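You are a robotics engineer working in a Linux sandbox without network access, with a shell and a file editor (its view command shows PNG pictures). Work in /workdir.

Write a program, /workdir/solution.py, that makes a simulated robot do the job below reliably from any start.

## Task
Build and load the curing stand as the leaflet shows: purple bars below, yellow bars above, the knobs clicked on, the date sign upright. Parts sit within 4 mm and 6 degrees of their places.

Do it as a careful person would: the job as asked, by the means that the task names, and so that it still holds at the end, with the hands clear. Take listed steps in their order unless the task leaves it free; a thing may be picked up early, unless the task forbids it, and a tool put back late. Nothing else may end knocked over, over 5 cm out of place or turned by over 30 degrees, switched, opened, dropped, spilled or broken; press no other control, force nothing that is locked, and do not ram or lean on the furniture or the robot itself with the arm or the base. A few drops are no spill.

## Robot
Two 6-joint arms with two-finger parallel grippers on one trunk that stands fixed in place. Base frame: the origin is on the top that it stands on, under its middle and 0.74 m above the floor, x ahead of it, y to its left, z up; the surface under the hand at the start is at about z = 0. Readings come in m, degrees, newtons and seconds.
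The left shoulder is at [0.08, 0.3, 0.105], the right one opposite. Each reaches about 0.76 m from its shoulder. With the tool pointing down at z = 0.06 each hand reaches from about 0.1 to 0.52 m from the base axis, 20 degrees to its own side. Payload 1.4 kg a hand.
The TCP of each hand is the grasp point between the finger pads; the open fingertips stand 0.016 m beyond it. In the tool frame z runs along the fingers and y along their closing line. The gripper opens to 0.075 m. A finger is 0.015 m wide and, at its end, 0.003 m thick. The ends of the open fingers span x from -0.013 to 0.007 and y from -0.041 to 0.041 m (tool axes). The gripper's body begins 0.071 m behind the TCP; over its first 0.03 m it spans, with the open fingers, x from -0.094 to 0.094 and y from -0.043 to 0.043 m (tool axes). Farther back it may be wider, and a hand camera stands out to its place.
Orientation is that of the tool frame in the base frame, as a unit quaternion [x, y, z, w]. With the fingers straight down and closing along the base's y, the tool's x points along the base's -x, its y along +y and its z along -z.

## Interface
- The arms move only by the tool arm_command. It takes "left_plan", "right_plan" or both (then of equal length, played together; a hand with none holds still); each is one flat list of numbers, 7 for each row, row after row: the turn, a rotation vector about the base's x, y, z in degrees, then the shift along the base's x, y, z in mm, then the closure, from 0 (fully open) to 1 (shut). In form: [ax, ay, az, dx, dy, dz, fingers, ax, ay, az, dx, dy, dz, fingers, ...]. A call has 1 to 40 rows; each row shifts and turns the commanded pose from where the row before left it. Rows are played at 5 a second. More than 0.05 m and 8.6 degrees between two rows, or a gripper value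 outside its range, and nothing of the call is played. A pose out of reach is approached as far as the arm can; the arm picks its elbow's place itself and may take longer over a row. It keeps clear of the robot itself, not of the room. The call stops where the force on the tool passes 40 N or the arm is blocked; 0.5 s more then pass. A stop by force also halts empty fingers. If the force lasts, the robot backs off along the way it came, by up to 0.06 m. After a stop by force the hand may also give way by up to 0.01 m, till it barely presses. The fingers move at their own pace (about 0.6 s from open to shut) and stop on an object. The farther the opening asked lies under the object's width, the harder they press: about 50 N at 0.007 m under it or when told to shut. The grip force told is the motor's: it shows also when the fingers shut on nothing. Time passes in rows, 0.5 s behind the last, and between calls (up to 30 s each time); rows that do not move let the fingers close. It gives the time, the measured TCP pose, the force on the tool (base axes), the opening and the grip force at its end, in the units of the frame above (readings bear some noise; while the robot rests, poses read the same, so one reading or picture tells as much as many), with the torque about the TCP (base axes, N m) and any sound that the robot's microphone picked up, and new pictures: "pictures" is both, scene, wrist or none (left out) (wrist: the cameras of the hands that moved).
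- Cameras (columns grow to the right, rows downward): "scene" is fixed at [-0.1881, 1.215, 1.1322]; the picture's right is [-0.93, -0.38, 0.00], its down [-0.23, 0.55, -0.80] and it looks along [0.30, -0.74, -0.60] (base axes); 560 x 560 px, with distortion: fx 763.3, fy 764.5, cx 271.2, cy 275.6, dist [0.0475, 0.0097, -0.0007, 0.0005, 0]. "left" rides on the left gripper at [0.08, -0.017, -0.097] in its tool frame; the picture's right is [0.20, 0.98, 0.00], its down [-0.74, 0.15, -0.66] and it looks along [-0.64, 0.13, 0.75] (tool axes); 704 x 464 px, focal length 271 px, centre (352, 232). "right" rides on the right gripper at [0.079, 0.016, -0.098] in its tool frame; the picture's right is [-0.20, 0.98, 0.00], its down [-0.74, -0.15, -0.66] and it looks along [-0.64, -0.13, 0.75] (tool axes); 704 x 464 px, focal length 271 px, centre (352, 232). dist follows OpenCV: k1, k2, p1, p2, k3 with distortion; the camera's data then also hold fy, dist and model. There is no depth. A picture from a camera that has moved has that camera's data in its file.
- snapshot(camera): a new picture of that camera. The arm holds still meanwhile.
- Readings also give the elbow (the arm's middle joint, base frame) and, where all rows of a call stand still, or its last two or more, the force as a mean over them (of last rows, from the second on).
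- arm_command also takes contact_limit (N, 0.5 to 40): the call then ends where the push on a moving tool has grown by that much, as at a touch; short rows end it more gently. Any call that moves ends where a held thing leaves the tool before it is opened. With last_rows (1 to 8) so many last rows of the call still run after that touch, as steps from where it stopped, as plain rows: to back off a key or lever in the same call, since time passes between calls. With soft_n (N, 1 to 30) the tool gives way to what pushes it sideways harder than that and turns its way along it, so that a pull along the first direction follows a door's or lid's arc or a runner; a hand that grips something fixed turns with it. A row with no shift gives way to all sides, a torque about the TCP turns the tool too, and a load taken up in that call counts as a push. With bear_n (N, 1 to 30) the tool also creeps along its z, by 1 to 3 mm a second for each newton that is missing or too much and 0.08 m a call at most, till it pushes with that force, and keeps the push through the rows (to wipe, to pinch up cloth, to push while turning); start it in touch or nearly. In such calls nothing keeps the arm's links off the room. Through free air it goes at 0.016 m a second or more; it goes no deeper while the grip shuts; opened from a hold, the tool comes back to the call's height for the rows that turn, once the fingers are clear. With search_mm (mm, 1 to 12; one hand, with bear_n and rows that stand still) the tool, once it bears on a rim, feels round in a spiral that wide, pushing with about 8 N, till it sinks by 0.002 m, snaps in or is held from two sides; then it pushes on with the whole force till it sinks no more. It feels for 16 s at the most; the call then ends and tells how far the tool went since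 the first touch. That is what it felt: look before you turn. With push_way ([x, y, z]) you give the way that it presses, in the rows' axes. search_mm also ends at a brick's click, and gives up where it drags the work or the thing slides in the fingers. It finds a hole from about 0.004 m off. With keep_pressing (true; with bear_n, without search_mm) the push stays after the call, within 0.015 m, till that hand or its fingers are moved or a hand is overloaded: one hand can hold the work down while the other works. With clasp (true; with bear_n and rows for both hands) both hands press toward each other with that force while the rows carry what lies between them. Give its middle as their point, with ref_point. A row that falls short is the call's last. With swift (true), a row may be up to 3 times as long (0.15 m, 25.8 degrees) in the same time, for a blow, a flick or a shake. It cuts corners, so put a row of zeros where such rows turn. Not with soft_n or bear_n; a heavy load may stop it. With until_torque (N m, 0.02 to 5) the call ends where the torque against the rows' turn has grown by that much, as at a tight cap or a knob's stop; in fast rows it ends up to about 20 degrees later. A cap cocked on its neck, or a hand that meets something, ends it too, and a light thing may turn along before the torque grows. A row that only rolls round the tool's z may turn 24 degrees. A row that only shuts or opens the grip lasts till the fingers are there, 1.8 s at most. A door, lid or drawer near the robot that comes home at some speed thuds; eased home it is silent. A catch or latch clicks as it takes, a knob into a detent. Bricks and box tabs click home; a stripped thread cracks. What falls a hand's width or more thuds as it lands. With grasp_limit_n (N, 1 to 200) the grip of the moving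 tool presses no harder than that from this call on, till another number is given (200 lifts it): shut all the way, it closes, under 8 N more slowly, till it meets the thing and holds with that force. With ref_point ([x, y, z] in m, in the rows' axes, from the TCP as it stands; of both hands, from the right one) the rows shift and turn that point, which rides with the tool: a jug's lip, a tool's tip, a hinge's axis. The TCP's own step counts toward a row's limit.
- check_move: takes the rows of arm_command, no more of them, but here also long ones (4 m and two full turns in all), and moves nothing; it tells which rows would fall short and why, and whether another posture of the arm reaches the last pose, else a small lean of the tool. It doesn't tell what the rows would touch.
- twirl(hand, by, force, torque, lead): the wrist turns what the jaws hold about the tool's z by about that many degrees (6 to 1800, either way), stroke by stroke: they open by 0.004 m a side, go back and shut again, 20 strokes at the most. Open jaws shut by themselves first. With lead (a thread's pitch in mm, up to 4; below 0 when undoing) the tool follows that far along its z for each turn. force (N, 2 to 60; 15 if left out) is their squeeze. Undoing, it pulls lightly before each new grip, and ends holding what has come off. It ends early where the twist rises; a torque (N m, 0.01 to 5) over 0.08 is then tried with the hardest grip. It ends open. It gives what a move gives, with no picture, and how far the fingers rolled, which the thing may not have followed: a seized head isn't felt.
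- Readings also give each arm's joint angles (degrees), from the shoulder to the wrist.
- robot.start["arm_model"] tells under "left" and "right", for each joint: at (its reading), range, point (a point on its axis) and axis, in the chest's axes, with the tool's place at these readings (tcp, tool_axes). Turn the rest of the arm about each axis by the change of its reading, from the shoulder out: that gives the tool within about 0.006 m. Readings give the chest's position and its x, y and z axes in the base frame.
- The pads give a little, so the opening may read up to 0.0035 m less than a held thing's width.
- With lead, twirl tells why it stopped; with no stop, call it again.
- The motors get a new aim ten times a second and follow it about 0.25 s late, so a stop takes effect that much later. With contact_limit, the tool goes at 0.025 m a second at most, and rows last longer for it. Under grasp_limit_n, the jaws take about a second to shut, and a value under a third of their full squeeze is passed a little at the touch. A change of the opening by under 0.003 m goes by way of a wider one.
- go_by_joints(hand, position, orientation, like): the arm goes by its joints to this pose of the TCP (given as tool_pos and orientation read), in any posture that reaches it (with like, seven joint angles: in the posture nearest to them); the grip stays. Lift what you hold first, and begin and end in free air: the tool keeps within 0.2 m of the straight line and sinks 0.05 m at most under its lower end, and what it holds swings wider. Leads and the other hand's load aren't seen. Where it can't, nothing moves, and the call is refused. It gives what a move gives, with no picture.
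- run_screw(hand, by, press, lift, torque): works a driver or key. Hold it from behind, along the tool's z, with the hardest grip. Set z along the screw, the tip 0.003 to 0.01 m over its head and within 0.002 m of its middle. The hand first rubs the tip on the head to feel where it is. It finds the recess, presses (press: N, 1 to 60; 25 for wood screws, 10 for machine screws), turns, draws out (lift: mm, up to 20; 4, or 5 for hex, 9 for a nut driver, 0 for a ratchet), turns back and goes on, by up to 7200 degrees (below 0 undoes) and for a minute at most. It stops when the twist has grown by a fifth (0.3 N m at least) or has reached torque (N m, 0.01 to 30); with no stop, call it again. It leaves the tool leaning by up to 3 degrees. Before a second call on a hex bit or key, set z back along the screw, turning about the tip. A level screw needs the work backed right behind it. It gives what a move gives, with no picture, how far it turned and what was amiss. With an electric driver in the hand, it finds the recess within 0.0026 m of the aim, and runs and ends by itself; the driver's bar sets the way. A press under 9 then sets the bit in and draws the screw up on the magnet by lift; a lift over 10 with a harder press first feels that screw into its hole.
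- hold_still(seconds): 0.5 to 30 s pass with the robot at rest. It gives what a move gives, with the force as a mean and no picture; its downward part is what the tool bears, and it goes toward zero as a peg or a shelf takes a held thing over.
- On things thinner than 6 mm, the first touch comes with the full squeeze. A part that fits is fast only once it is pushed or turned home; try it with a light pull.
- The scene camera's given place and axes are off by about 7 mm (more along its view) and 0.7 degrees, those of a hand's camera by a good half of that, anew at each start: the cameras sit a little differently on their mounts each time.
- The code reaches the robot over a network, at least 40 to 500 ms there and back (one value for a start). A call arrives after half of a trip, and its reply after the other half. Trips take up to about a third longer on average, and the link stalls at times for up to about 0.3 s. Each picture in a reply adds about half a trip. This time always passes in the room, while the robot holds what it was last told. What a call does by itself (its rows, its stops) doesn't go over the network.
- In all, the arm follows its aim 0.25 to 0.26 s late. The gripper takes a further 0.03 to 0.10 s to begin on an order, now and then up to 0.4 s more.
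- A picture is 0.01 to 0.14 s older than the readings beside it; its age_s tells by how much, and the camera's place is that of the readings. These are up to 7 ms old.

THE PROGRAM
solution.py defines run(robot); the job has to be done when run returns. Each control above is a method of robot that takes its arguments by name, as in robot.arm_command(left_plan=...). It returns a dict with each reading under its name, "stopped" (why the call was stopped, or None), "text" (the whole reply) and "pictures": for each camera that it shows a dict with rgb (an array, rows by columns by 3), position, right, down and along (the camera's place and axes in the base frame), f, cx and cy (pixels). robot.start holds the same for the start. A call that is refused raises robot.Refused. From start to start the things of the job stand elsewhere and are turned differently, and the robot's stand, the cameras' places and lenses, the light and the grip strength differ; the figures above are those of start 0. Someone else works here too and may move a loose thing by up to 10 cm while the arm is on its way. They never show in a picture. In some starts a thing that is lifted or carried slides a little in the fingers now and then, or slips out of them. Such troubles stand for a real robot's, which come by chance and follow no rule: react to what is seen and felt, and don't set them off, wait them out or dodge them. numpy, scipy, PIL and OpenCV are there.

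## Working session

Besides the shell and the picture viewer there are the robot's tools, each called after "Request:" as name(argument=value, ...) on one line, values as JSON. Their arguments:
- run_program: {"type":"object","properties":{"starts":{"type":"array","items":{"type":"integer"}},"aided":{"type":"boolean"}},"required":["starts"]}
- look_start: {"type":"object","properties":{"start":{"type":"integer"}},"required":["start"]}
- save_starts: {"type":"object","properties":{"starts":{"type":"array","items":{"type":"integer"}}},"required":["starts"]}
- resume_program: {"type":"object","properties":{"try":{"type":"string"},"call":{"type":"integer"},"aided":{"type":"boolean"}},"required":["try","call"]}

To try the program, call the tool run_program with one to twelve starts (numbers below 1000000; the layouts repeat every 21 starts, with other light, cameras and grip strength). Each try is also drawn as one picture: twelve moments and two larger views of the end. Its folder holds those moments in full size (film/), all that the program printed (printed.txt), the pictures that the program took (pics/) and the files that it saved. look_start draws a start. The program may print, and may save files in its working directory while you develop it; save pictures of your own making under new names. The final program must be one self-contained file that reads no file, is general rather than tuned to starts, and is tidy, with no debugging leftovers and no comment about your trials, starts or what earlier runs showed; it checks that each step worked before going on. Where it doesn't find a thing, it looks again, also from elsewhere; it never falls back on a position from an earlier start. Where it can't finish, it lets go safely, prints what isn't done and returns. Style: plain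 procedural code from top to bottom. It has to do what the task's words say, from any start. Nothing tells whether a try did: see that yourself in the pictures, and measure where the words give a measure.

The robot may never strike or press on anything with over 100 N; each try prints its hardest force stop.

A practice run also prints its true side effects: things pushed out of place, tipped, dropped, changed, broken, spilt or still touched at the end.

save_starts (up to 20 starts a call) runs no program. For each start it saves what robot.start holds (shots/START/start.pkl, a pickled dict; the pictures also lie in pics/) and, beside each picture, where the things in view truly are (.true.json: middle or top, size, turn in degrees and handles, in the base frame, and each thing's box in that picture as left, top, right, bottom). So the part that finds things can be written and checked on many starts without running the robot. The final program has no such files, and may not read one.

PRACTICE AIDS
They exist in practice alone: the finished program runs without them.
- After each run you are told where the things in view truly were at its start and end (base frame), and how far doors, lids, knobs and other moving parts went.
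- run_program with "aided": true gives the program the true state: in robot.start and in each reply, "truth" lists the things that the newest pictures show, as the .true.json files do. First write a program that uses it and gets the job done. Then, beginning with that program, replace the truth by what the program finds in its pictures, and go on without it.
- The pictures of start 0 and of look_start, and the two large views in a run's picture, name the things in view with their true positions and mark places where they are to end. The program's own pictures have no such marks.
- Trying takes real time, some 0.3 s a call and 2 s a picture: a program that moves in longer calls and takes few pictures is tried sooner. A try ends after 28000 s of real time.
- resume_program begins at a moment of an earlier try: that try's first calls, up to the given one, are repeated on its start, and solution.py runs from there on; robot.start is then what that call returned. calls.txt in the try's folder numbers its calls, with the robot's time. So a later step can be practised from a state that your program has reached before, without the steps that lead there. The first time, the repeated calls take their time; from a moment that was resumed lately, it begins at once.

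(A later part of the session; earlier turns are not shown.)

```bash
cd /workdir/src; cat s5_find.py s8_survey.py
```

```text
from s4_cal import *


# ---------------------------------------------------------------- finding things

CELL = 0.004
GROUND = np.stack(np.meshgrid(np.arange(-0.08, 0.68, CELL), np.arange(-1.0, 0.8, CELL), [0.0], indexing="ij"), -1)[:, :, 0]
STANDING = shift(0, 0, 0.0296)
# The ways in which a thing can rest on the table; the first is the one that it is laid out in.
BAR_RESTS = [STANDING, shift(0, 0, 0.0122) @ turn(X, 90), shift(0, 0, 0.0441) @ turn(Y, 90)]
RESTS = {"purple": BAR_RESTS, "yellow": BAR_RESTS, "leaflet": [turn(Y, 30)], "post": [shift(-0.063, 0, 0.01) @ turn(Y, 90)],
         "knob": [np.eye(4), shift(-0.011, 0, 0.0115) @ turn(Y, 90)]}
YAWS = {"base": np.arange(0, 360, 5), "post": np.arange(0, 360, 6), "knob": np.arange(0, 360, 30), "leaflet": [-3, 0, 3]}
COLOURED = ("purple", "yellow", "knob")


def from_above(views, kind, heights, known):
    """For each height, a map of how like the kind's material the spots look, where no known thing hides or mimics them."""
    total = np.zeros((len(heights),) + GROUND.shape[:2] + (2,), np.float32)
    alike = [thing for thing in known if kind not in COLOURED or thing["kind"] in (kind, "leaflet")]
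    for view in views:
        free = view["open"] & np.isinf(depth_map(view, alike))
        sight = np.where(free, depth_map(view, known if kind in COLOURED else []), 0)
        layers = np.dstack([likeness(view, kind), np.minimum(sight, 9)])
        for k, z in enumerate(heights):
            spots = GROUND + [0, 0, z]
            like, reach = cv2.split(cv2.remap(layers, project(view, spots).astype(np.float32), None, cv2.INTER_NEAREST))
            seen = np.linalg.norm(spots - view["C"][:3, 3], axis=-1) < reach
            total[k] += np.dstack([like * seen, seen])
    return total[..., 0] / (total[..., 1] + 0.2)


def filling(kind, T, spots):
    """Weights that count the spots inside the thing for it, and those close round it against it."""
    gap = gaps(spots.reshape(-1, 3), dict(kind=kind, T=T)).reshape(spots.shape[:-1])
    inside, round_it = gap < 0, (gap > 0.003) & (gap < 0.013)
    return (inside / inside.sum() - 0.7 * round_it / round_it.sum()).astype(np.float32)


def likely_poses(views, kind, rest, known, count, where):
    """The poses at which the thing's shape best fills a patch of its colour, with their scores."""
    corners = apply(rest, np.vstack(SHAPES[kind]["solids"]))
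    heights = min(corners[:, Z].max(), 0.11) * np.array([0.15, 0.45, 0.62, 0.9])
    maps = from_above(views, kind, heights, known)
    steps = CELL * np.arange(-(n := int(np.linalg.norm(corners[:, :2], axis=1).max() / CELL) + 4), n + 1)
    template = filling(kind, rest, np.stack(np.meshgrid(steps, steps, heights, indexing="ij"), -1))
    yaws, scores = YAWS.get(kind, np.arange(0, 180, 6)), []
    for yaw in yaws:
        turned = cv2.warpAffine(template, cv2.getRotationMatrix2D((n, n), float(yaw), 1), template.shape[:2])
        scores.append(sum(cv2.filter2D(layer, -1, turned[..., k], borderType=cv2.BORDER_CONSTANT) for k, layer in enumerate(maps)))
    best = np.max(scores, 0) * where
    i, j = np.nonzero((best >= cv2.dilate(best, np.ones((7, 7)))) & (best > 0.08))
    order = np.argsort(-best[i, j])[:count]
    return [(best[i, j], shift(*GROUND[i, j]) @ turn(Z, yaws[np.argmax([s[i, j] for s in scores])]) @ rest) for i, j in zip(i[order], j[order])]


def likely_tumbles(views, kind, known, where):
    """Poses in any attitude, also on top of other things, at which the shape best fills a volume of its colour."""
    volume = np.moveaxis(from_above(views, kind, np.arange(0, 0.23, 1.5 * CELL), known), 0, -1)
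    corners = np.vstack(SHAPES[kind]["solids"])
    middle, half = (corners.max(0) + corners.min(0)) / 2, np.ptp(corners, axis=0) / 2
    spots = RANDOM.uniform(-half - 0.013, half + 0.013, (600, 3))
    weights, cell = filling(kind, shift(*-middle), spots), CELL * np.array([1, 1, 1.5])
    smooth = ndimage.gaussian_filter(volume, half.min() / cell) - 0.7 * ndimage.gaussian_filter(volume, half.max() / cell)
    smooth *= where[..., None]
    peaks = np.argwhere((smooth == ndimage.maximum_filter(smooth, 9)) & (smooth > 0.08))
    poses = []
    for peak in sorted(peaks, key=lambda peak: -smooth[tuple(peak)])[:4] * 3:
        best = shift(*(GROUND[0, 0] + peak * cell))[None]
        for scale in (9, 0.5, 0.3, 0.2, 0.1):
            tries = shift(*RANDOM.normal(size=(3, 1000)) * min(scale, 0.5) * half.max() * 0.6)
            tries[:, :3, :3] = Rotation.from_rotvec(scale * RANDOM.normal(size=(1000, 3))).as_matrix()
            tries = np.vstack([best, best[RANDOM.integers(len(best), size=1000)] @ tries])
            cells = np.moveaxis((apply(tries, spots) - GROUND[0, 0]) / cell, -1, 0)
            score = ndimage.map_coordinates(volume, cells, order=0) @ weights
            best = tries[np.argsort(-score)[:8]]
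        poses.append((score.max() * where[tuple(peak[:2])], best[0] @ shift(*-middle)))
    return poses


def overlap(thing, other):
    return (gaps(apply(thing["T"], SHAPES[thing["kind"]]["points"][::5] * 0.9), other) < 0).mean() > 0.05


def contents(thing):
    """The single things that a found thing consists of."""
    if thing["kind"] == "holder":
        return [thing, dict(kind="sign", T=thing["T"] @ shift(0, 0, 0.008), on="holder")]
    if thing["kind"] == "full rack":
        return [dict(thing, kind="rack")] + [dict(kind="post", T=thing["T"] @ shift(x / 1000, 0, 0.006), on="rack") for x in RACK_HOLES]
    return [thing]


def on_table(views, kind, count, known, rests=1, where=True):
    """Candidates for things of that kind that rest on the table besides the known ones."""
    tries = []
    for rest in RESTS.get(kind, [np.eye(4)])[:rests]:
        for score, T in likely_poses(views, kind, rest, known, count + 4, where):
            tries.append(dict(kind=kind, T=T, score=score))
            fit(views, tries[-1], spread(0.01, 2 if kind in ("base", "deck") else 6, 6, 0.01), known)
            if kind == "holder":
                tries[-1]["match"] = (tries[-1]["match"] + agreement(views, contents(tries[-1])[1], known + tries[-1:])[0]) / 2
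    return tries


def tumbled(views, kind, known, where):
    """Candidates for a thing of that kind that has fallen and lies anyhow."""
    tries = [dict(kind=kind, T=T, score=score, tumbled=True) for score, T in likely_tumbles(views, kind, known, where)]
    for thing in tries:
        fit(views, thing, spread(8, 8, 5, 5), known)
        fit(views, thing, spread(3, 3, 2, 2), known)
        if kind in ("post", "knob"):
            thing["T"] = thing["T"] @ turn(Z, np.degrees(np.arctan2(thing["T"][Z, Y], thing["T"][Z, X])))
    tries = [thing for thing in tries if kind != "knob" or thing["T"][Z, Z] > -0.4]
    return [thing for thing in tries if not any(overlap(thing, other) for other in known)]


def find(views, kind, count, known, where=True):
    """The likeliest so many things of that kind that stand on the table besides the known ones."""
    found, tries = [], on_table(views, kind, count, known, where=where)
    while len(found) < count and tries:
        best = max(tries, key=lambda thing: thing["score"] * thing["match"])
        found.append(best)
        tries = [thing for thing in tries if thing is not best and not overlap(thing, best)]
    for thing in found:
        fit(views, thing, spread(0.01, 3, 3, 0.01), known + found)
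    return found


def leaflet_line(pairs):
    """The cells along the foot of the leaning leaflets, from the spots on them that two views show."""
    feet = [np.zeros(0)]
    for a, b, uv_a, uv_b in pairs:
        ray_a, ray_b, line = rays(a, uv_a), rays(b, uv_b), b["C"][:3, 3] - a["C"][:3, 3]
        normal = np.cross(ray_a, ray_b)
        spots = a["C"][:3, 3] + ray_a * ((np.cross(line, ray_b) * normal).sum(1) / (normal**2).sum(1))[:, None]
        feet.append((spots @ [1, 0, -np.tan(np.radians(30))])[(spots[:, Z] > 0.03) & (spots[:, Z] < 0.3)])
    votes = (np.abs(np.concatenate(feet) - GROUND[:, :1, X]) < 0.008).sum(1) * (GROUND[:, 0, X] > 0.4)
    return np.abs(GROUND[..., X] - GROUND[votes.argmax(), 0, X]) < 0.015


def map_patches(views, kind, heights, least, known):
    """For each cell, how far it is from the patches of that kind, of so many cells at least, that are no part of the job."""
    patch = from_above(views, kind, heights, known).min(0) > 0.55
    for thing in known:
        patch[patch] = gaps(GROUND[patch] + [0, 0, 0.02], thing) > (0.1 if thing["kind"] == "leaflet" else 0.02)
    _, labels, stats, _ = cv2.connectedComponentsWithStats(patch.astype(np.uint8))
    patch &= stats[labels, cv2.CC_STAT_AREA] > least
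    return CELL * (cv2.distanceTransform((~patch).astype(np.uint8), cv2.DIST_L2, 5) - 1)
from s7_move import *


# ---------------------------------------------------------------- the survey

# Joint readings from which a hand camera overlooks its side of the table, and the jaws' opening for each.
SURVEY = [([-19, -26, 81, 80, 120, -73], OPEN), ([-27, -7, 105, 74, 132, -101], 0), ([-98, -20, 86, 73, 84, 97], 0),
          ([-88, -13, 110, 77, 56, 104], 0), ([-18, -10, 97, 77, 55, 104], 0), ([12, -2, 100, 78, 57, 94], 0),
          ([45, -15, 97, 76, 90, 0], OPEN), ([55, -12, 100, 76, 118, -95], 0)]
LAID_OUT = {"purple": 4, "knob": 4, "full rack": 1, "base": 1, "deck": 1, "yellow": 4, "holder": 1}
WANTED = {"base": 1, "purple": 4, "yellow": 4, "knob": 4, "deck": 1, "rack": 1, "post": 4, "holder": 1, "sign": 1}
LAST_SEEN = {}  # for each kind, where a thing that has gone missing was
SURE = 0.62  # the least agreement with which a thing counts as found


def swing_to(robot, hand, read, opening=None):
    """Moves high over the table, straight to these joint readings."""
    send(robot, hand, paced(hand, densify(hand, [joints_now(hand), true_joints(hand, np.array(read, float))])), opening)


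def raise_hands(robot):
    """Draws both hands straight up from between the things and parks them."""
    for hand, arm in ARMS.items():
        take_stock(robot.start, hand)
        arm.update(opening=OPEN, load=None, hover=0, mount=inv(arm["command"]) @ told_camera(robot.start["pictures"][hand]))
    for hand, arm in ARMS.items():
        start = arm["command"]
        x, y, _ = start[:3, 3] - FOOT[hand][:3, 3]
        outward = turn(Z, np.degrees(np.arctan2(y, x)))
        poses = [shift(*start[:2, 3], z) @ outward @ turn(Y, -lean) @ inv(outward) @ DOWN for z, lean in ((0.15, 6), (0.18, 13), (0.21, 20))]
        send(robot, hand, paced(hand, true_joints(hand, joints_of(hand, np.array([start] + poses), told=True)), 0.6))
        swing_to(robot, hand, PARKED)


def survey(robot):
    """Looks over the table with both hands, calibrates the arms on the pictures and finds all things."""
    views = []
    for hand in SIDE:
        for read, opening in SURVEY:
            swing_to(robot, hand, read, opening)
            views.append(look(robot, hand))
        swing_to(robot, hand, PARKED, OPEN)
        calibrate_mount(hand, views)
    for view in views:
        place_view(view)
    pairs = calibrate_by_features(views)
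    for calibrate_after in (("full rack", "deck", "holder"), ("holder",)):
        known, marks = find(views, "leaflet", 2, [], where=leaflet_line(pairs)), []
        for kind, count in LAID_OUT.items():
            marks += [thing for thing in find(views, kind, count, known + marks) if thing["match"] > 0.45]
            if kind in calibrate_after:
                calibrate_by_things(views, marks, pairs)
                marks = [thing for thing in marks if fit(views, thing, spread(0.01, 2, 4, 0.01), marks) > SURE - 0.1]
    known += [dict(kind="trunk", T=np.eye(4))] + [dict(kind="pedestal", T=arm["foot"]) for arm in ARMS.values()]
    dbg('survey', ' '.join('%s %.2f' % (t['kind'], t['match']) for t in marks))
    THINGS[:] = known + [single for thing in marks for single in contents(thing)]
    map_table(views)


def missing(kind):
    return WANTED[kind] - sum(thing["kind"] == kind for thing in THINGS)


def with_riders(carrier):
    """The base, rack or holder and the parts that stand in it."""
    return [carrier] + [thing for thing in THINGS if thing.get("on") == carrier["kind"]]


def move_along(carrier, change):
    for thing in with_riders(carrier):
        thing["T"] = change @ thing["T"]


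def follow(views, carrier):
    """Fits the base, rack or holder with all that stands in it, and looks round for it if it has been moved."""
    group = with_riders(carrier)
    whole, others = dict(carrier, riders=[(thing["kind"], inv(carrier["T"]) @ thing["T"]) for thing in group[1:]]), without(*group)
    tries = [refit(views, whole, spread(0.01, 1, 3, 0.01), others)]
    if tries[0]["match"] < SURE + 0.1:
        near = np.linalg.norm(GROUND - carrier["T"][:3, 3], axis=-1) < 0.16
        for _, T in likely_poses(views, carrier["kind"], np.eye(4), others, 5, near):
            tries += [refit(views, dict(whole, T=T @ half), spread(0.01, 2, 5, 0.01), others) for half in HALF_TURNS]
    best = max(tries, key=lambda thing: thing["match"] + 0.05 * (thing is tries[0]))
    dbg('  follow', carrier['kind'], '%.2f %.2f' % (tries[0]['match'], best['match']), step_between(carrier['T'], best['T'])[3:] * 1e3)
    if best["match"] > 0.5:
        move_along(carrier, best["T"] @ inv(carrier["T"]))


def sits_in(thing, place):
    """Whether the part lies within the leaflet's measures of that place."""
    kind = thing["kind"]
    steps = np.array([step_between(thing["T"] @ same, place_pose(kind, place)) for same in PARTS[kind]["same"]])
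    turned = np.linalg.norm(steps[:, :2 if kind in ("post", "knob") else 3], axis=1)
    return ((turned < np.radians(5)) & (np.abs(steps[:, 3:]).max(1) < 0.0045)).any()


def lose(thing):
    THINGS[:] = without(thing)
    LAST_SEEN[thing["kind"]] = thing["T"][:2, 3]


def rate_find(thing):
    return thing["match"] * thing["shown"] / (thing["shown"] + 25) + 0.3 * thing["score"] - 0.04 * thing.get("tumbled", 0)


def seated(views, kind):
    """Candidates for a part that has dropped right into a place, or back into its rack or holder."""
    places = free_places(kind) if not missing(PARTS[kind]["anchor"]) else []
    seats = [dict(kind=kind, T=place_pose(kind, place), tumbled=True) for place in places]
    for carrier in THINGS:
        seats += contents(dict(carrier, kind=carrier["kind"].replace("rack", "full rack")))[1:]
    seats = [seat for seat in seats if seat["kind"] == kind and not any(overlap(seat, thing) for thing in THINGS if thing["kind"] == kind)]
    return [dict(refit(views, seat, spread(0.3, 1, 1, 0.3), THINGS), score=0.6) for seat in seats]


def seek(views, kind):
    """The likeliest thing of that kind besides the known ones, above all near where one went missing; or None."""
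    where = np.exp(-((GROUND[..., :2] - LAST_SEEN.get(kind, GROUND[..., :2])) ** 2).sum(-1) / 0.45**2)
    tries = on_table(views, kind, 1, THINGS, 3, where) + (tumbled(views, kind, THINGS, where) + seated(views, kind) if kind in STEPS else [])
    dbg('  seek', kind, ' | '.join('%s%.2f s%.2f n%d %s z%.2f' % ('T' * t.get('tumbled', 0), t['match'], t['score'], t['shown'], (t['T'][:3, 3] * 1e3).round(), t['T'][2, 2]) for t in sorted(tries, key=rate_find)[::-1][:4]))
    return max((thing for thing in tries if thing["match"] > SURE + 0.05 * (kind not in COLOURED) and thing["shown"] > 50), key=rate_find, default=None)


def adopt(thing):
    """Adds a thing that was found; a part that sits in a place counts as placed."""
    kind = thing["kind"]
    dbg('  found', kind, thing['T'][:3, 3] * 1e3, thing['T'][:3, 2], truth(thing))
    for place in free_places(kind) if kind in STEPS and kind != "knob" and not missing(PARTS[kind]["anchor"]) else ():
        if sits_in(thing, place):
            thing.update(T=place_pose(kind, place), place=place, on="base", tumbled=False)
    thing["tumbled"] = thing.get("tumbled") or kind == "knob"
    THINGS.extend(single for single in contents(thing) if missing(single["kind"]))


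def recheck(views, thing):
    """Keeps a part that the views bear out, or else takes a clearly better find for it."""
    seen = refit(views, thing, spread(0.3, 1, 1.5, 0.6), without(thing))
    if seen["match"] < SURE and seen["shown"] > 30:
        dbg('  doubt', thing['kind'], thing.get('place'), thing['T'][:3, 3] * 1e3, '%.2f %d' % (seen['match'], seen['shown']), step_between(thing['T'], seen['T'])[3:] * 1e3)
        lose(thing)
        found = seek(views, thing["kind"])
        clicked = found and thing["kind"] == "knob" and "place" in thing and overlap(thing, found)
        if found and found["match"] > seen["match"] + 0.2 and not clicked:
            adopt(found)
        elif clicked or seen["match"] > 0.3:
            THINGS.append(thing)
    elif "on" not in thing:
        thing["T"] = seen["T"]


def look_again(robot):
    """Looks over the table from other places, and finds again what is not where it was."""
    views = []
    for hand in SIDE:
        for read, _ in SURVEY:
            goal = true_joints(hand, read + RANDOM.uniform(-1, 1, 6) * [10, 4, 4, 5, 10, 10])
            if clearance(hand, goal, OPEN, obstacles(hand)) > 0.025:
                travel(robot, hand, goal, 0)
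                views.append(look(robot, hand))
        park(robot, hand)
    for kind in WANTED:
        known = [thing for thing in THINGS if thing["kind"] == kind]
        while missing(kind) and (found := seek(views, kind)):
            adopt(found)
        for thing in known:
            if kind in STEPS:
                recheck(views, thing)
            else:
                follow(views, thing)
    map_table(views)
    if missing("base") or missing("deck"):
        raise RuntimeError("the base or the deck is not in sight")
```

```bash
cd /workdir/src; cat s6_plan.py
```

```text
from s5_find import *


# ---------------------------------------------------------------- keeping clear

THINGS = []
STRUCK = {hand: [] for hand in SIDE}  # postures in which a move has failed; two strikes rule one out
CLUTTER, LITTER = np.ones((2,) + GROUND.shape[:2])  # distances from other work's wooden parts, and from all that is not bare table
CLUTTER_TOP = 0.06
OPEN = 0.075
FAR = 0.04  # gaps wider than this are not told apart
PARKED = np.array([-45.0, -22, 90, 75, 90, 0])
# Balls (x, y, z, radius) that fill one finger, and the rest of the left hand with its camera.
FINGER_BALLS = np.array([[x, y, z, r] for z, back, outer, r in
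                         ((15.5, -2.6, 1.8, 1), (6, -11.4, 3.1, 1), (-3, -19, 5, 1), (-13, -28, 6.5, 2), (-25, -38, 11.5, 2),
                          (-37, -47, 16.5, 3), (-50, -58, 22, 3), (-66, -88, 22, 5))
                         for x in np.linspace(back + 1, 6, 2 + int(-back / 14)) for y in (0, outer - 1)]) / 1000
HAND_BALLS = np.array([[x, y, -79, 15] for x in np.linspace(-82, -5, 5) for y in (-31, -10, 10, 31)]
                      + [[-44, 0, z, r] for z, r in ((-110, 33), (-135, 33), (-165, 40))]
                      + [[x, -x / 6, -116, 13] for x in (0, 20, 40, 60)] + [[90, -18, -112, 22]]) / 1000
# Balls along the arm, in the frames of the elbow, the forearm's end and the wrist.
LINK_BALLS = [np.array(balls) / 1000 for balls in ([[0, 0, z, 46] for z in (-110, -55, 0)],
                                                   [[x, 0, 0, 42] for x in (-220, -165, -110, -55, 0)],
                                                   [[0, 0, 35, 38], [68, 0, 3, 46]])]


def hand_balls(hand, tool, width, load):
    """Middles and radii of balls that fill the hand and its load."""
    balls = np.vstack([FINGER_BALLS, FINGER_BALLS * [1, -1, 1, 1], HAND_BALLS * [1, SIDE[hand], 1, 1]])
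    if load:
        points = apply(load["grip"], SHAPES[load["kind"]]["points"][::4])
        balls = np.vstack([balls, np.c_[points, np.zeros(len(points))]])
    sides = np.r_[np.repeat([0.5, -0.5], len(FINGER_BALLS)), np.zeros(len(balls) - 2 * len(FINGER_BALLS))]
    return apply(tool, balls[:, :3] + np.multiply.outer(width, np.outer(sides, [0, 1, 0]))), balls[:, 3]


def without(*left_out):
    return [thing for thing in THINGS if not any(thing is skip for skip in left_out)]


def obstacles(hand, *left_out):
    other = "left" if hand == "right" else "right"
    parked = dict(kind="parked arm", T=FOOT[other] @ turn(Z, PARKED[0] * SENSE[other][0]))
    return without(*left_out) + [parked]


def map_table(views):
    CLUTTER[:] = map_patches(views, "clutter", [0.02, 0.045], 60, THINGS)
    LITTER[:] = map_patches(views, "litter", [0.003, 0.012], 12, THINGS)


def under(chart, points):
    cells = np.clip(np.rint((points[..., :2] - GROUND[0, 0, :2]) / CELL).astype(int), 0, np.array(chart.shape) - 1)
    return chart[cells[..., 0], cells[..., 1]]


def free_space(points, radii, things):
    """The gap that each ball leaves to the things and the clutter."""
    radii = np.broadcast_to(radii, points.shape[:-1])
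    gap = np.hypot(np.maximum(under(CLUTTER, points), 0), np.maximum(points[..., Z] - CLUTTER_TOP, 0)) - radii
    x, y, z, reach = *np.moveaxis(points, -1, 0).copy(), radii + FAR
    for thing in things:
        corners = apply(thing["T"], np.vstack(SHAPES[thing["kind"]]["solids"]))
        low, high = corners.min(0), corners.max(0)
        near = (y > low[Y] - reach) & (y < high[Y] + reach) & (x > low[X] - reach) & (x < high[X] + reach) & (z < high[Z] + reach)
        if near.any():
            gap[near] = np.minimum(gap[near], gaps(points[near], thing) - radii[near])
    return np.minimum(gap, FAR)


def body_gap(hand, q, width, load):
    """The gap between the hand and the hull round the robot's own body, into which it refuses to move."""
    shoulder, elbow, _, _, tool = arm_frames(hand, read_joints(hand, q), told=True)
    points, radii = hand_balls(hand, tool, width, load)
    from_elbow = apply(inv(elbow), points)
    from_elbow[..., Z] -= np.clip(from_elbow[..., Z], -0.264, 0)
    to_upper_arm = np.linalg.norm(from_elbow, axis=-1) - 0.048
    to_shoulder = np.linalg.norm(apply(inv(shoulder), points) + [0.008, 0, 0.011], axis=-1) - 0.061
    return (np.min([to_upper_arm, to_shoulder, gaps(points, dict(kind="body", T=np.eye(4)))], 0) - 0.7 * radii).min(-1) - 0.002


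def clearance(hand, q, width, things, load=None):
    """The least gap round the arm at joint angles q; the fingertips and the load may come close to the table."""
    frames = arm_frames(hand, q)
    points, radii = hand_balls(hand, frames[-1], width, load)
    points = np.concatenate([points] + [apply(frame, balls[:, :3]) for frame, balls in zip(frames[1:], LINK_BALLS)], -2)
    radii = np.r_[radii, np.vstack(LINK_BALLS)[:, 3]]
    height = (points[..., Z] - radii) * np.where(radii < 0.0015, 5, 1)
    return np.minimum(np.minimum(free_space(points, radii, things), height).min(-1), body_gap(hand, q, width, load))


def densify(hand, corners):
    """Joint angles along a path through these ones, a small step apart."""
    path = [corners[0]]
    for a, b in zip(corners, corners[1:]):
        count = 1 + int(np.abs((b - a) * [1.5, 1.5, 1.5, 1, 1, 0.5]).max() / 3)
        path += list(np.linspace(a, b, count + 1)[1:])


def find_path(hand, start, end, width, things, load=None):
    """A path of joint angles that keeps clear of the things, by way of raised postures where needed; or None."""
    ends = np.array([start, end])
    end_gaps, end_places = clearance(hand, ends, width, things, load), tool_of(hand, ends)[:, :3, 3]
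    best, best_slack, raised = None, -1, ends.copy()
    raised[:, 1:5] = [-20, 85, 62, 90]
    for attempt in range(400):
        share = np.full((2, 1), attempt / 5) if attempt < 6 else RANDOM.uniform(0, 1.1, (2, 6)) * RANDOM.uniform(0.3, 1, (2, 1))
        vias = ends + share * (raised - ends) + min(attempt // 12, 3) / 2 * RANDOM.normal(size=(2, 6)) * [8, 6, 6, 8, 10, 25]
        path = densify(hand, [start, *np.clip(vias, np.minimum(LOW + 6, ends), np.maximum(HIGH - 6, ends)), end])
        away = np.linalg.norm(tool_of(hand, path)[:, None, :3, 3] - end_places, axis=-1)
        gap, near_ends = clearance(hand, path, width, things, load), (end_gaps - 0.004 + 0.15 * away).min(1)
        slack = (gap - np.minimum(near_ends, 0.028)).min()
        if slack > best_slack and (gap > np.minimum(near_ends + 0.001, 0.005)).all():
            best, best_slack = path, slack
        if best_slack >= 0 or (attempt >= 60 and best is not None):
            break
    return best


# ---------------------------------------------------------------- grips and places

def grips(width, spots, leans, facing=np.eye(4), slant=0, final=True):
    """Grips across that width with the pads' ends at these spots of a part, leaning about the closing line.

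    With a slant, the part is let go as deep in the slot as it goes at that angle, and drops the rest.
    A grip that is not final only serves to bring a fallen part to a better spot.
    """
    release = shift(0, 0.0003, 0.012 - 0.00135 / np.tan(np.radians(slant))) @ turn(X, slant) if slant else np.eye(4)
    return [(width / 1000, abs(spot[X]) / 50 + slant / 6, release, final,
             shift(*np.array(spot) / 1000) @ facing @ turn(Y, -lean) @ DOWN @ shift(0, 0, -0.009)) for spot in spots for lean in leans]


def part(all_grips, same, entry, anchor, places, rise=0.045):
    """A kind of part: its grips, the turns that leave it the same, how deep it sits, on what, where, and how high it is lifted."""
    widths, costs, releases, final, poses = map(np.array, zip(*all_grips))
    return dict(widths=widths, costs=costs - costs.min(), releases=releases, final=final, grips=poses,
                same=same, entry=entry, anchor=anchor, places=places, rise=rise)


HALF_TURNS = turn(Z, np.array([0, 180]))
ALL_ROUND = turn(Z, np.arange(0, 360, 20))
BAR_TURNS = np.vstack([HALF_TURNS, HALF_TURNS @ turn(X, 180)])
BAR_GRIPS = (grips(24.4, [(x, 0, 8) for x in (0, -22, 22)], range(-45, 46, 15)) + grips(24.4, [(x, 0, 16) for x in (0, -22, 22)], (52, 60))
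             + grips(59.2, [(x, 0, 0) for x in (0, -18, 18)], range(-60, 61, 15), turn(X, 90))
             + grips(24.4, [(-34, 0, 8), (34, 0, 8)], range(-50, 51, 10)))
POST_GRIPS = grips(20, [(0, 0, 80)], range(-90, 91, 10)) + grips(20, [(0, 0, z) for z in (30, 55, 95)], (-90, -70, 70, 90), final=False)
KNOB_GRIPS = (grips(23, [(0, 0, 12)], range(-40, 41, 10)) + grips(23, [(0, 0, 12)], (-90, -75, -65, -55, 55, 65, 75, 90), final=False)
              + [grip for side in (-90, 90) for grip in grips(22.7, [(0, 0, 11.35)], (0, 10), turn(X, side), final=False)])
SIGN_GRIPS = [grip for slant in (11, 14, 17) for grip in grips(4, [(0, 0, 39), (-18, 0, 39), (18, 0, 39)], range(-40, 51, 10), slant=slant)]
POCKETS = [shift(x, 0, 0) @ turn(Z, 90) @ STANDING for x in (-0.072, -0.024, 0.024, 0.072)]
HOLES = [shift(x / 1000, y / 1000, 0) for x, y in CORNERS]
# The sign goes in aslant, so that the hand stays clear of the deck above it.
PARTS = {
    "base": part(grips(24, [(0, 40, 19)] + [(x, y, 19) for x in (-48, 48) for y in (-40, 40)], range(-30, 31, 10)), np.eye(4)[None], 0, None, [], rise=0.03),
    "purple": part(BAR_GRIPS, BAR_TURNS, 0.006, "base", shift(0, 0, 0.02) @ POCKETS),
    "post": part(POST_GRIPS, ALL_ROUND, 0.014, "base", shift(0, 0, 0.006) @ HOLES),
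    "deck": part(grips(24, [(x, y, 11) for x in (0, -48, 48) for y in (-40, 40)], range(-30, 31, 10)), HALF_TURNS, 0.024, "base",
                 [shift(0, 0, 0.108)], rise=0.036),
    "knob": part(KNOB_GRIPS, ALL_ROUND, 0.012, "deck", shift(0, 0, 0.0124) @ HOLES),
    "yellow": part(BAR_GRIPS, BAR_TURNS, 0.006, "deck", shift(0, 0, 0.012) @ POCKETS),
    "sign": part(SIGN_GRIPS, HALF_TURNS, 0.012, "base", [shift(0, -0.074, 0.008)], rise=0.03),
}
STEPS = ("purple", "post", "deck", "knob", "yellow", "sign")


def backed(tool, distance):
    """The tool's pose drawn back by that distance, as straight up as it goes without a push on the pads."""
    way = unit([0, 0, 1] - tool[..., Z, Y, None] * tool[..., :3, Y])
    return shift(*np.moveaxis(distance * way, -1, 0)) @ tool


def grip_gap(hand, q, opening, things):
    """The least gap on the way to a grip, for joint angles at the grip and above it; at the grip itself it may be tight."""
    gap = clearance(hand, q, opening, things)
    return np.min([4 * gap[0], gap[1:].min(0), body_gap(hand, q[0], opening, None)], 0)


def widest_opening(hand, tool, width):
    q = joints_of(hand, np.array([backed(tool, distance) for distance in (0, 0.004, 0.016, 0.03)]))
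    openings = np.minimum(width + np.array([0.06, 0.045, 0.035, 0.027, 0.02, 0.014]), OPEN)
    return openings[np.argmax([min(grip_gap(hand, q, opening, obstacles(hand)), 0.008) for opening in openings])]


def rate_grips(hand, kind, T, things, spare=0.014, lift=up):
    """Ratings and tool poses for the part at pose T, by way of turning it and by grip; below 0 where one cannot be had."""
    tools = T @ PARTS[kind]["same"][:, None] @ PARTS[kind]["grips"]
    q = joints_of(hand, np.array([lift(tools, share * PARTS[kind]["rise"]) for share in (0, 0.1, 0.5, 1)]))
    slack, cameras = room(hand, q).min(0), up(tools, 0.02) @ ARMS[hand]["mount"]
    strikes = (np.abs(q[0, ..., None, :] - np.reshape(STRUCK[hand], (-1, 6))).max(-1) < 5).sum(-1)
    ok = (slack > 2) & (tools[..., Z, Z] < -0.3) & (np.abs(tools[..., Z, Y]) < 0.75) & (cameras[..., Z, Z] < 0.25) & (strikes < 2)
    rating = np.full(slack.shape, -1.0)
    if ok.any():
        grip = np.nonzero(ok)[1]
        gap = grip_gap(hand, q[:, ok], np.minimum(PARTS[kind]["widths"][grip] + spare, OPEN), things)
        strain = ramp(q[0, ok, 2], 65, 35) + ramp(q[0, ok, 0], 65, 90) + np.abs(q[0, ok, 4] - 90) / 90 + PARTS[kind]["costs"][grip]
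        strain += (0.5 * (1 + tools[..., Z, Z]) + tools[..., Z, Y] ** 2 + ramp(cameras[..., Z, Z], -0.15, 0.25) + 0.7 * strikes)[ok]
        mouth = up(T, PARTS[kind]["entry"] + 0.004).reshape(-1, 4, 4)[0, :3, 3]
        blind = np.any([hidden(mouth, cameras[ok, :3, 3], thing, 0.002) for thing in things], axis=0)
        worth = 5 + 2 * ramp(gap, 0.002, 0.012) + ramp(slack[ok], 3, 12) - strain - 0.7 * blind
        rating[ok] = np.where(gap > 0.003, np.maximum(worth, 0.1), -1)
    return rating, tools


def best_ways(hand, options):
    """For each grip, the best rating and its tool pose among these ratings and tool poses."""
    ratings, tools = (np.vstack(column) for column in zip(*options))
    return dict(hand=hand, ratings=ratings.max(0), tools=tools[ratings.argmax(0), np.arange(ratings.shape[1])])


def rate_picks(hand, thing):
    """The best way to take the thing with each grip. The shutting jaws may also turn a bar into line."""
    options = [rate_grips(hand, thing["kind"], thing["T"], obstacles(hand, thing), lift=backed)]
    for pivot in (0, -0.034, 0.034) if thing["kind"] in ("purple", "yellow") and abs(thing["T"][Z, Z]) > 0.99 else ():
        for twist in (-15, 15, -25, 25, -35, 35, -45, 45) if pivot == 0 or options[0][0].max() < 5 else ():
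            T = thing["T"] @ shift(pivot, 0, 0) @ turn(Z, twist) @ shift(-pivot, 0, 0)
            if free_space(apply(T, BAR["points"]), 0, obstacles(hand, thing)).min() > 0.004:
                rating, tools = rate_grips(hand, thing["kind"], T, obstacles(hand), 0.015 + 0.0007 * abs(twist))
                options.append((rating * (0.7 - abs(twist) / 150), tools))
    return dict(best_ways(hand, options), thing=thing)


def rate_puts(hand, thing, T, place=None):
    rating, tools = rate_grips(hand, thing["kind"], T, obstacles(hand, thing))
    rating[:, ~PARTS[thing["kind"]]["final"] & (place is not None)] = -1
    return dict(best_ways(hand, [(rating, tools)]), thing=thing, place=place)


def the(kind):
    return next(thing for thing in THINGS if thing["kind"] == kind)


def place_pose(kind, place):
    return the(PARTS[kind]["anchor"])["T"] @ PARTS[kind]["places"][place]


def free_places(kind):
    return sorted(set(range(len(PARTS[kind]["places"]))) - {thing.get("place") for thing in THINGS if thing["kind"] == kind})


def best_move(picks, puts, chance=0.0):
    """The best pair of a pick and a put with the same hand and grip; chance shuffles the ratings."""
    best = dict(rating=0)
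    for pick in picks:
        for put in puts:
            both = pick["ratings"] + put["ratings"] + RANDOM.uniform(0, chance, len(put["ratings"]))
            rating = both * (np.minimum(pick["ratings"], put["ratings"]) > 0) * (pick["hand"] == put["hand"])
            k = rating.argmax()
            if rating[k] > best["rating"]:
                best = dict(rating=rating[k], hand=pick["hand"], thing=pick["thing"], place=put["place"],
                            grip=k, take=pick["tools"][k], put=put["tools"][k])
    return best


def upright(thing):
    return thing["T"][Z, Z] > 0.999


def table_spots(thing):
    """How both hands could set the thing down on free spots of the table, in each way that it can rest."""
    spots = np.random.default_rng(1).uniform([0.08, -0.55, 0], [0.52, 0.55, 360], (400, 3))
    rests = RESTS.get(thing["kind"], [np.eye(4)])
    if thing["kind"] == "knob":  # a knob that is let go on its rim rights itself
        rests = rests[:1] if upright(thing) else [shift(0, 0, 0.0043) @ turn(Y, 22), rests[1]]
    poses = np.array([shift(x, y, 0) @ turn(Z, yaw) @ rest for x, y, yaw in spots for rest in rests])
    points = apply(poses, SHAPES[thing["kind"]]["points"][::3])
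    free = (free_space(points, 0, without(thing)).min(1) > 0.018) & (under(LITTER, points).min(1) > 0.025)
    return [[rate_puts(hand, thing, T) for hand in SIDE] for T in poses[free]]


def plan_relay(picks, puts, spots, chance):
    """A move to the spot on the table from where the fewest further moves lead to a place."""
    for _ in range(3):
        merged = [dict(put, ratings=np.max([other["ratings"] for other in puts if other["hand"] == put["hand"]], 0)) for put in puts[:2]]
        puts = [dict(way, ratings=np.minimum(way["ratings"], onward / 2)) for ways in spots
                if (onward := best_move(ways, merged)["rating"]) > 0 for way in ways]
        if (move := best_move(picks, puts, chance))["rating"] > 0:
            break
    return move


def rate_places(thing):
    """How both hands could set the thing in the free places on which nothing else lies."""
    kind, loose = thing["kind"], [other for other in without(thing) if other["kind"] in STEPS and "place" not in other]
    return [rate_puts(hand, thing, place_pose(kind, place) @ PARTS[kind]["releases"], place) for place in free_places(kind) for hand in SIDE
            if not any(overlap(dict(kind=kind, T=place_pose(kind, place)), other) for other in loose)]


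def room_for_sign(T):
    """How well a hand could set the sign into the finished stand, with the base at pose T."""
    anchors = dict(base=T, deck=T @ PARTS["deck"]["places"][0])
    stand = [dict(kind=kind, T=anchors[PARTS[kind]["anchor"]] @ place) for kind in STEPS[:-1] for place in PARTS[kind]["places"]]
    gone = [thing for thing in THINGS if thing["kind"] in PARTS]
    slot = T @ PARTS["sign"]["places"][0] @ PARTS["sign"]["releases"]
    ratings = [rate_grips(hand, "sign", slot, obstacles(hand, *gone) + stand + [dict(kind="base", T=T)])[0] for hand in SIDE]
    return np.sort(ratings, axis=None)[-15:].mean()


def plan_shift(base, chance):
    """A short move of the empty base to where the hands have more room for the sign."""
    puts = []
    for way in np.radians(range(0, 360, 20)):
        for yaw in (-16, -8, 0, 8, 16):
            T = shift(0.041 * np.cos(way), 0.041 * np.sin(way), 0) @ base["T"] @ turn(Z, yaw)
            if free_space(apply(T, SHAPES["base"]["points"][::3]), 0, without(base)).min() > 0.01 and (gain := room_for_sign(T)) > 0:
                puts += [rate_puts(hand, base, T) for hand in SIDE]
                puts[-2:] = [dict(put, ratings=put["ratings"] * gain**2 / 50) for put in puts[-2:]]
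    return best_move([rate_picks(hand, base) for hand in SIDE], puts, chance)


def plan_move(kind, chance):
    """The next move for a part of that kind, fallen ones first: to a free place if one grip can do that, else to a better spot."""
    loose = [thing for thing in THINGS if thing["kind"] == kind and "place" not in thing]
    for group in ([thing for thing in loose if thing.get("tumbled")], loose):
        options = [(thing, [rate_picks(hand, thing) for hand in SIDE], rate_places(thing)) for thing in group]
        # A knob that lies on its side would sit askew in the grip, so it is stood up first.
        moves = [best_move(picks, puts, chance) for thing, picks, puts in options if kind != "knob" or upright(thing)]
        move = max(moves, key=lambda move: move["rating"], default=dict(rating=0))
        for thing, picks, puts in options:
            if move["rating"] == 0 and max(pick["ratings"].max() for pick in picks) > 0:
                move = plan_shift(thing, chance) if kind == "base" else plan_relay(picks, puts, table_spots(thing), chance)
        if move["rating"] > 0:
            return move
    raise RuntimeError(f"no hand can move a {kind} part" if loose else f"no loose {kind} part is in sight")
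```

```bash
cd /workdir/src; cat s7_move.py
```

```text
from s6_plan import *


# ---------------------------------------------------------------- moving

STIFFNESS = np.radians([80, 80, 80, 10, 10, 10])  # N m for each degree between a joint and its aim
# Friction holds each joint short of its aim; a dying wobble of the aim lets the joints settle on it.
SWAY = np.array([1, -1, 1, 1, 1, 1])
WOBBLE = np.outer([0.9, -0.9, 0.9, -0.9, 0.8, -0.8, 0.7, -0.7, 0.6, -0.6, 0.5, -0.5, 0.4, -0.4, 0.3, -0.3, 0], SWAY)


def note(reply):
    for hand, arm in ARMS.items():
        arm.update(read=told_joints(reply, hand), width=reply[hand + "_gripper_width"])
        arm["heard"] = arm.get("heard", "") + str(reply.get("heard") or "")
    return reply


def take_stock(reply, hand):
    """Takes the hand's pose in this reply for its commanded pose."""
    note(reply)
    ARMS[hand].update(command=told_tool(reply, hand), aim=told_joints(reply, hand), droop=np.zeros(6))


def joints_now(hand):
    return true_joints(hand, ARMS[hand]["read"])


def tool_now(hand):
    return tool_of(hand, joints_now(hand))


def row_of(step, opening):
    return [*np.degrees(step[:3]), *(1000 * step[3:]), 1 - opening / OPEN]


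def send(robot, hand, aims, opening=None, picture=False):
    """Plays a row for each of these joint readings, with the jaws told to take that opening."""
    arm, aims, rows = ARMS[hand], np.array(aims), []
    if np.isnan(aims).any():
        raise RuntimeError("a pose is out of reach")
    arm.update(aim=aims[-1], opening=arm["opening"] if opening is None else opening)
    stretch = np.minimum(7.2 * np.exp((34.6 - aims[:, 2]) / 9), 10)  # a nearly straight arm falls short
    for pose in tool_of(hand, aims + np.outer(stretch, [0, 0.55, -1, 0.55, 0, 0]), told=True):
        step, arm["command"] = step_between(arm["command"], pose), pose
        count = 1 + int(max(np.linalg.norm(step[:3]) / np.radians(8), np.linalg.norm(step[3:]) / 0.045))
        rows += [row_of(step / count, arm["opening"])] * count
    for first in range(0, len(rows), 40):
        plan = {hand + "_plan": np.ravel(rows[first:first + 40]).tolist()}
        reply = note(robot.arm_command(**plan, pictures="wrist" if picture else "none"))
        if reply["stopped"] or "out of reach" in reply["text"]:
            take_stock(reply, hand)
            raise RuntimeError(f"the {hand} arm was stopped: {reply['stopped'] or 'a pose is out of reach'}")
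    return reply


def paced(hand, path, speed=1.0):
    """Aims along a path of true joint angles, slow at both ends."""
    if np.isnan(path).any():
        raise RuntimeError("a pose is out of reach")
    path = np.vstack([ARMS[hand]["aim"], read_joints(hand, path[1:])])
    tools = tool_of(hand, path, told=True)
    steps = np.array([step_between(A, B) for A, B in zip(tools, tools[1:])])
    cost = np.maximum(np.linalg.norm(steps[:, :3], axis=1) / np.radians(5), np.linalg.norm(steps[:, 3:], axis=1) / 0.028)
    along = np.r_[0, np.cumsum(cost + 1e-6)] / speed
    marks = along[-1] * (1 - np.cos(np.linspace(0, np.pi, int(1.55 * along[-1]) + 3)[1:])) / 2
    return np.array([np.interp(marks, along, column) for column in path.T]).T


def slide(robot, hand, goal):
    """Moves the tool slowly and straight to the goal."""
    start = tool_now(hand)
    step = step_between(start, goal)
    line = joints_of(hand, np.array([moved(start, share * step) for share in np.linspace(0, 1, 6)]))
    send(robot, hand, paced(hand, line + ARMS[hand]["droop"], 0.4))


def travel(robot, hand, goal, opening=None, load=None):
    """Takes the arm, and the load in its hand, round the things to these true joint angles."""
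    if np.isnan(goal).any():
        raise RuntimeError("a pose is out of reach")
    path = find_path(hand, joints_now(hand), goal, max(ARMS[hand]["width"], opening or 0), obstacles(hand, load), load)
    if path is None:
        raise RuntimeError(f"the {hand} arm finds no way")
    ARMS[hand].update(droop=np.zeros(6), hover=0)
    send(robot, hand, paced(hand, path), opening)
    ARMS[hand]["hover"] = tool_of(hand, goal)[Z, 3]


def settle(robot, hand, goal, within=0.0009):
    """Brings the tool onto a goal that is close by, and learns how far the arm droops there."""
    arm, wanted = ARMS[hand], read_joints(hand, joints_of(hand, goal))
    for _ in range(4):
        send(robot, hand, wanted + arm["droop"] + WOBBLE)
        miss = step_between(tool_now(hand), goal)
        if np.linalg.norm(miss[3:]) < within:
            break
        arm["droop"] = np.clip(arm["droop"] + 0.65 * np.clip(wanted - arm["read"], -1.5, 1.5), -3, 3)
    dbg('  settle', _, miss[3:] * 1e3, np.degrees(miss[:3]), 'droop', arm['droop'], 'q', arm['read'].round())
    return np.linalg.norm(miss[3:])


def ease(robot, hand, goal, pace=0.002, circle=0.0, force=0.0):
    """Goes straight to the goal, wobbling and circling, and there pushes down with that force; gives the height left."""
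    start = tool_now(hand)
    step = step_between(start, goal)
    count = 3 + int(np.linalg.norm(step[3:]) / pace)
    rows = np.arange(1, count + 8)
    poses = [moved(start, min(k / count, 1) * step + size * np.r_[0, 0, 5 * np.sin(0.6 * k), np.cos(k), np.sin(k), 0])
             for k, size in zip(rows, circle * ramp(rows, 0, 3) * ramp(rows, count + 4, count))]
    q = joints_of(hand, np.array(poses))
    sink = (goal[Z, 3] - tool_of(hand, q[-1] + 0.01 * np.eye(6))[:, Z, 3]) / np.radians(0.01)
    aims = read_joints(hand, q) + ARMS[hand]["droop"] + np.outer(ramp(rows, count - 1, count + 5), force * sink / STIFFNESS)
    reply = send(robot, hand, aims + np.outer(0.6 * (-1) ** rows * (rows < rows[-1]), SWAY))
    dbg('  ease', force, circle * 1e3, step_between(goal, tool_now(hand))[3:] * 1e3, np.degrees(step_between(goal, tool_now(hand))[:3]), 'F', np.array(reply[hand + '_ft_force']), reply.get('heard', ''))
    return tool_now(hand)[Z, 3] - goal[Z, 3]


def relax(robot, hand):
    """Takes the push off by aiming at where the arm is."""
    aim, read = ARMS[hand]["aim"], ARMS[hand]["read"]
    send(robot, hand, np.linspace(aim, read, 3 + int(np.abs(aim - read).max() / 3))[1:])


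def back_out(robot, hand):
    """Draws the tool back up to the height at which it last hung in free air."""
    height = ARMS[hand]["hover"] - tool_now(hand)[Z, 3]
    if height > 0.008:
        slide(robot, hand, backed(tool_now(hand), height))


def set_jaws(robot, hand, opening):
    send(robot, hand, [ARMS[hand]["aim"]] * 3, opening)


def look(robot, hand):
    return make_view(send(robot, hand, [ARMS[hand]["aim"]], picture=True), hand)


def park(robot, hand):
    if np.abs(ARMS[hand]["aim"] - PARKED).max() > 3:
        travel(robot, hand, true_joints(hand, PARKED))


def in_reach(robot, hand, tool, opening):
    """Asks the robot whether the arm gets to that pose, with some room to spare, without meeting its body."""
    if body_gap(hand, joints_of(hand, tool), OPEN, None) < 0.02:  # the answer holds for the jaws as they stand
        park(robot, hand)
        set_jaws(robot, hand, opening)
    goal = read_joints(hand, joints_of(hand, tool))
    raised = np.r_[goal[0], PARKED[1:5], goal[5]]
    aims = np.vstack([np.linspace(ARMS[hand]["aim"], raised, 8)[1:], np.linspace(raised, goal, 4)[1:], goal + 1.2 * SWAY, goal - 1.2 * SWAY])
    poses = tool_of(hand, aims, told=True)
    rows = [row_of(step_between(A, B), opening) for A, B in zip([ARMS[hand]["command"], *poses], poses)]
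    text = robot.check_move(**{hand + "_plan": np.ravel(rows).tolist()})["text"]
    dbg('  reach', text[:200]) if 'every row' not in text else None
    return not any(f"{len(rows) - k} (row" in text for k in range(3))
```

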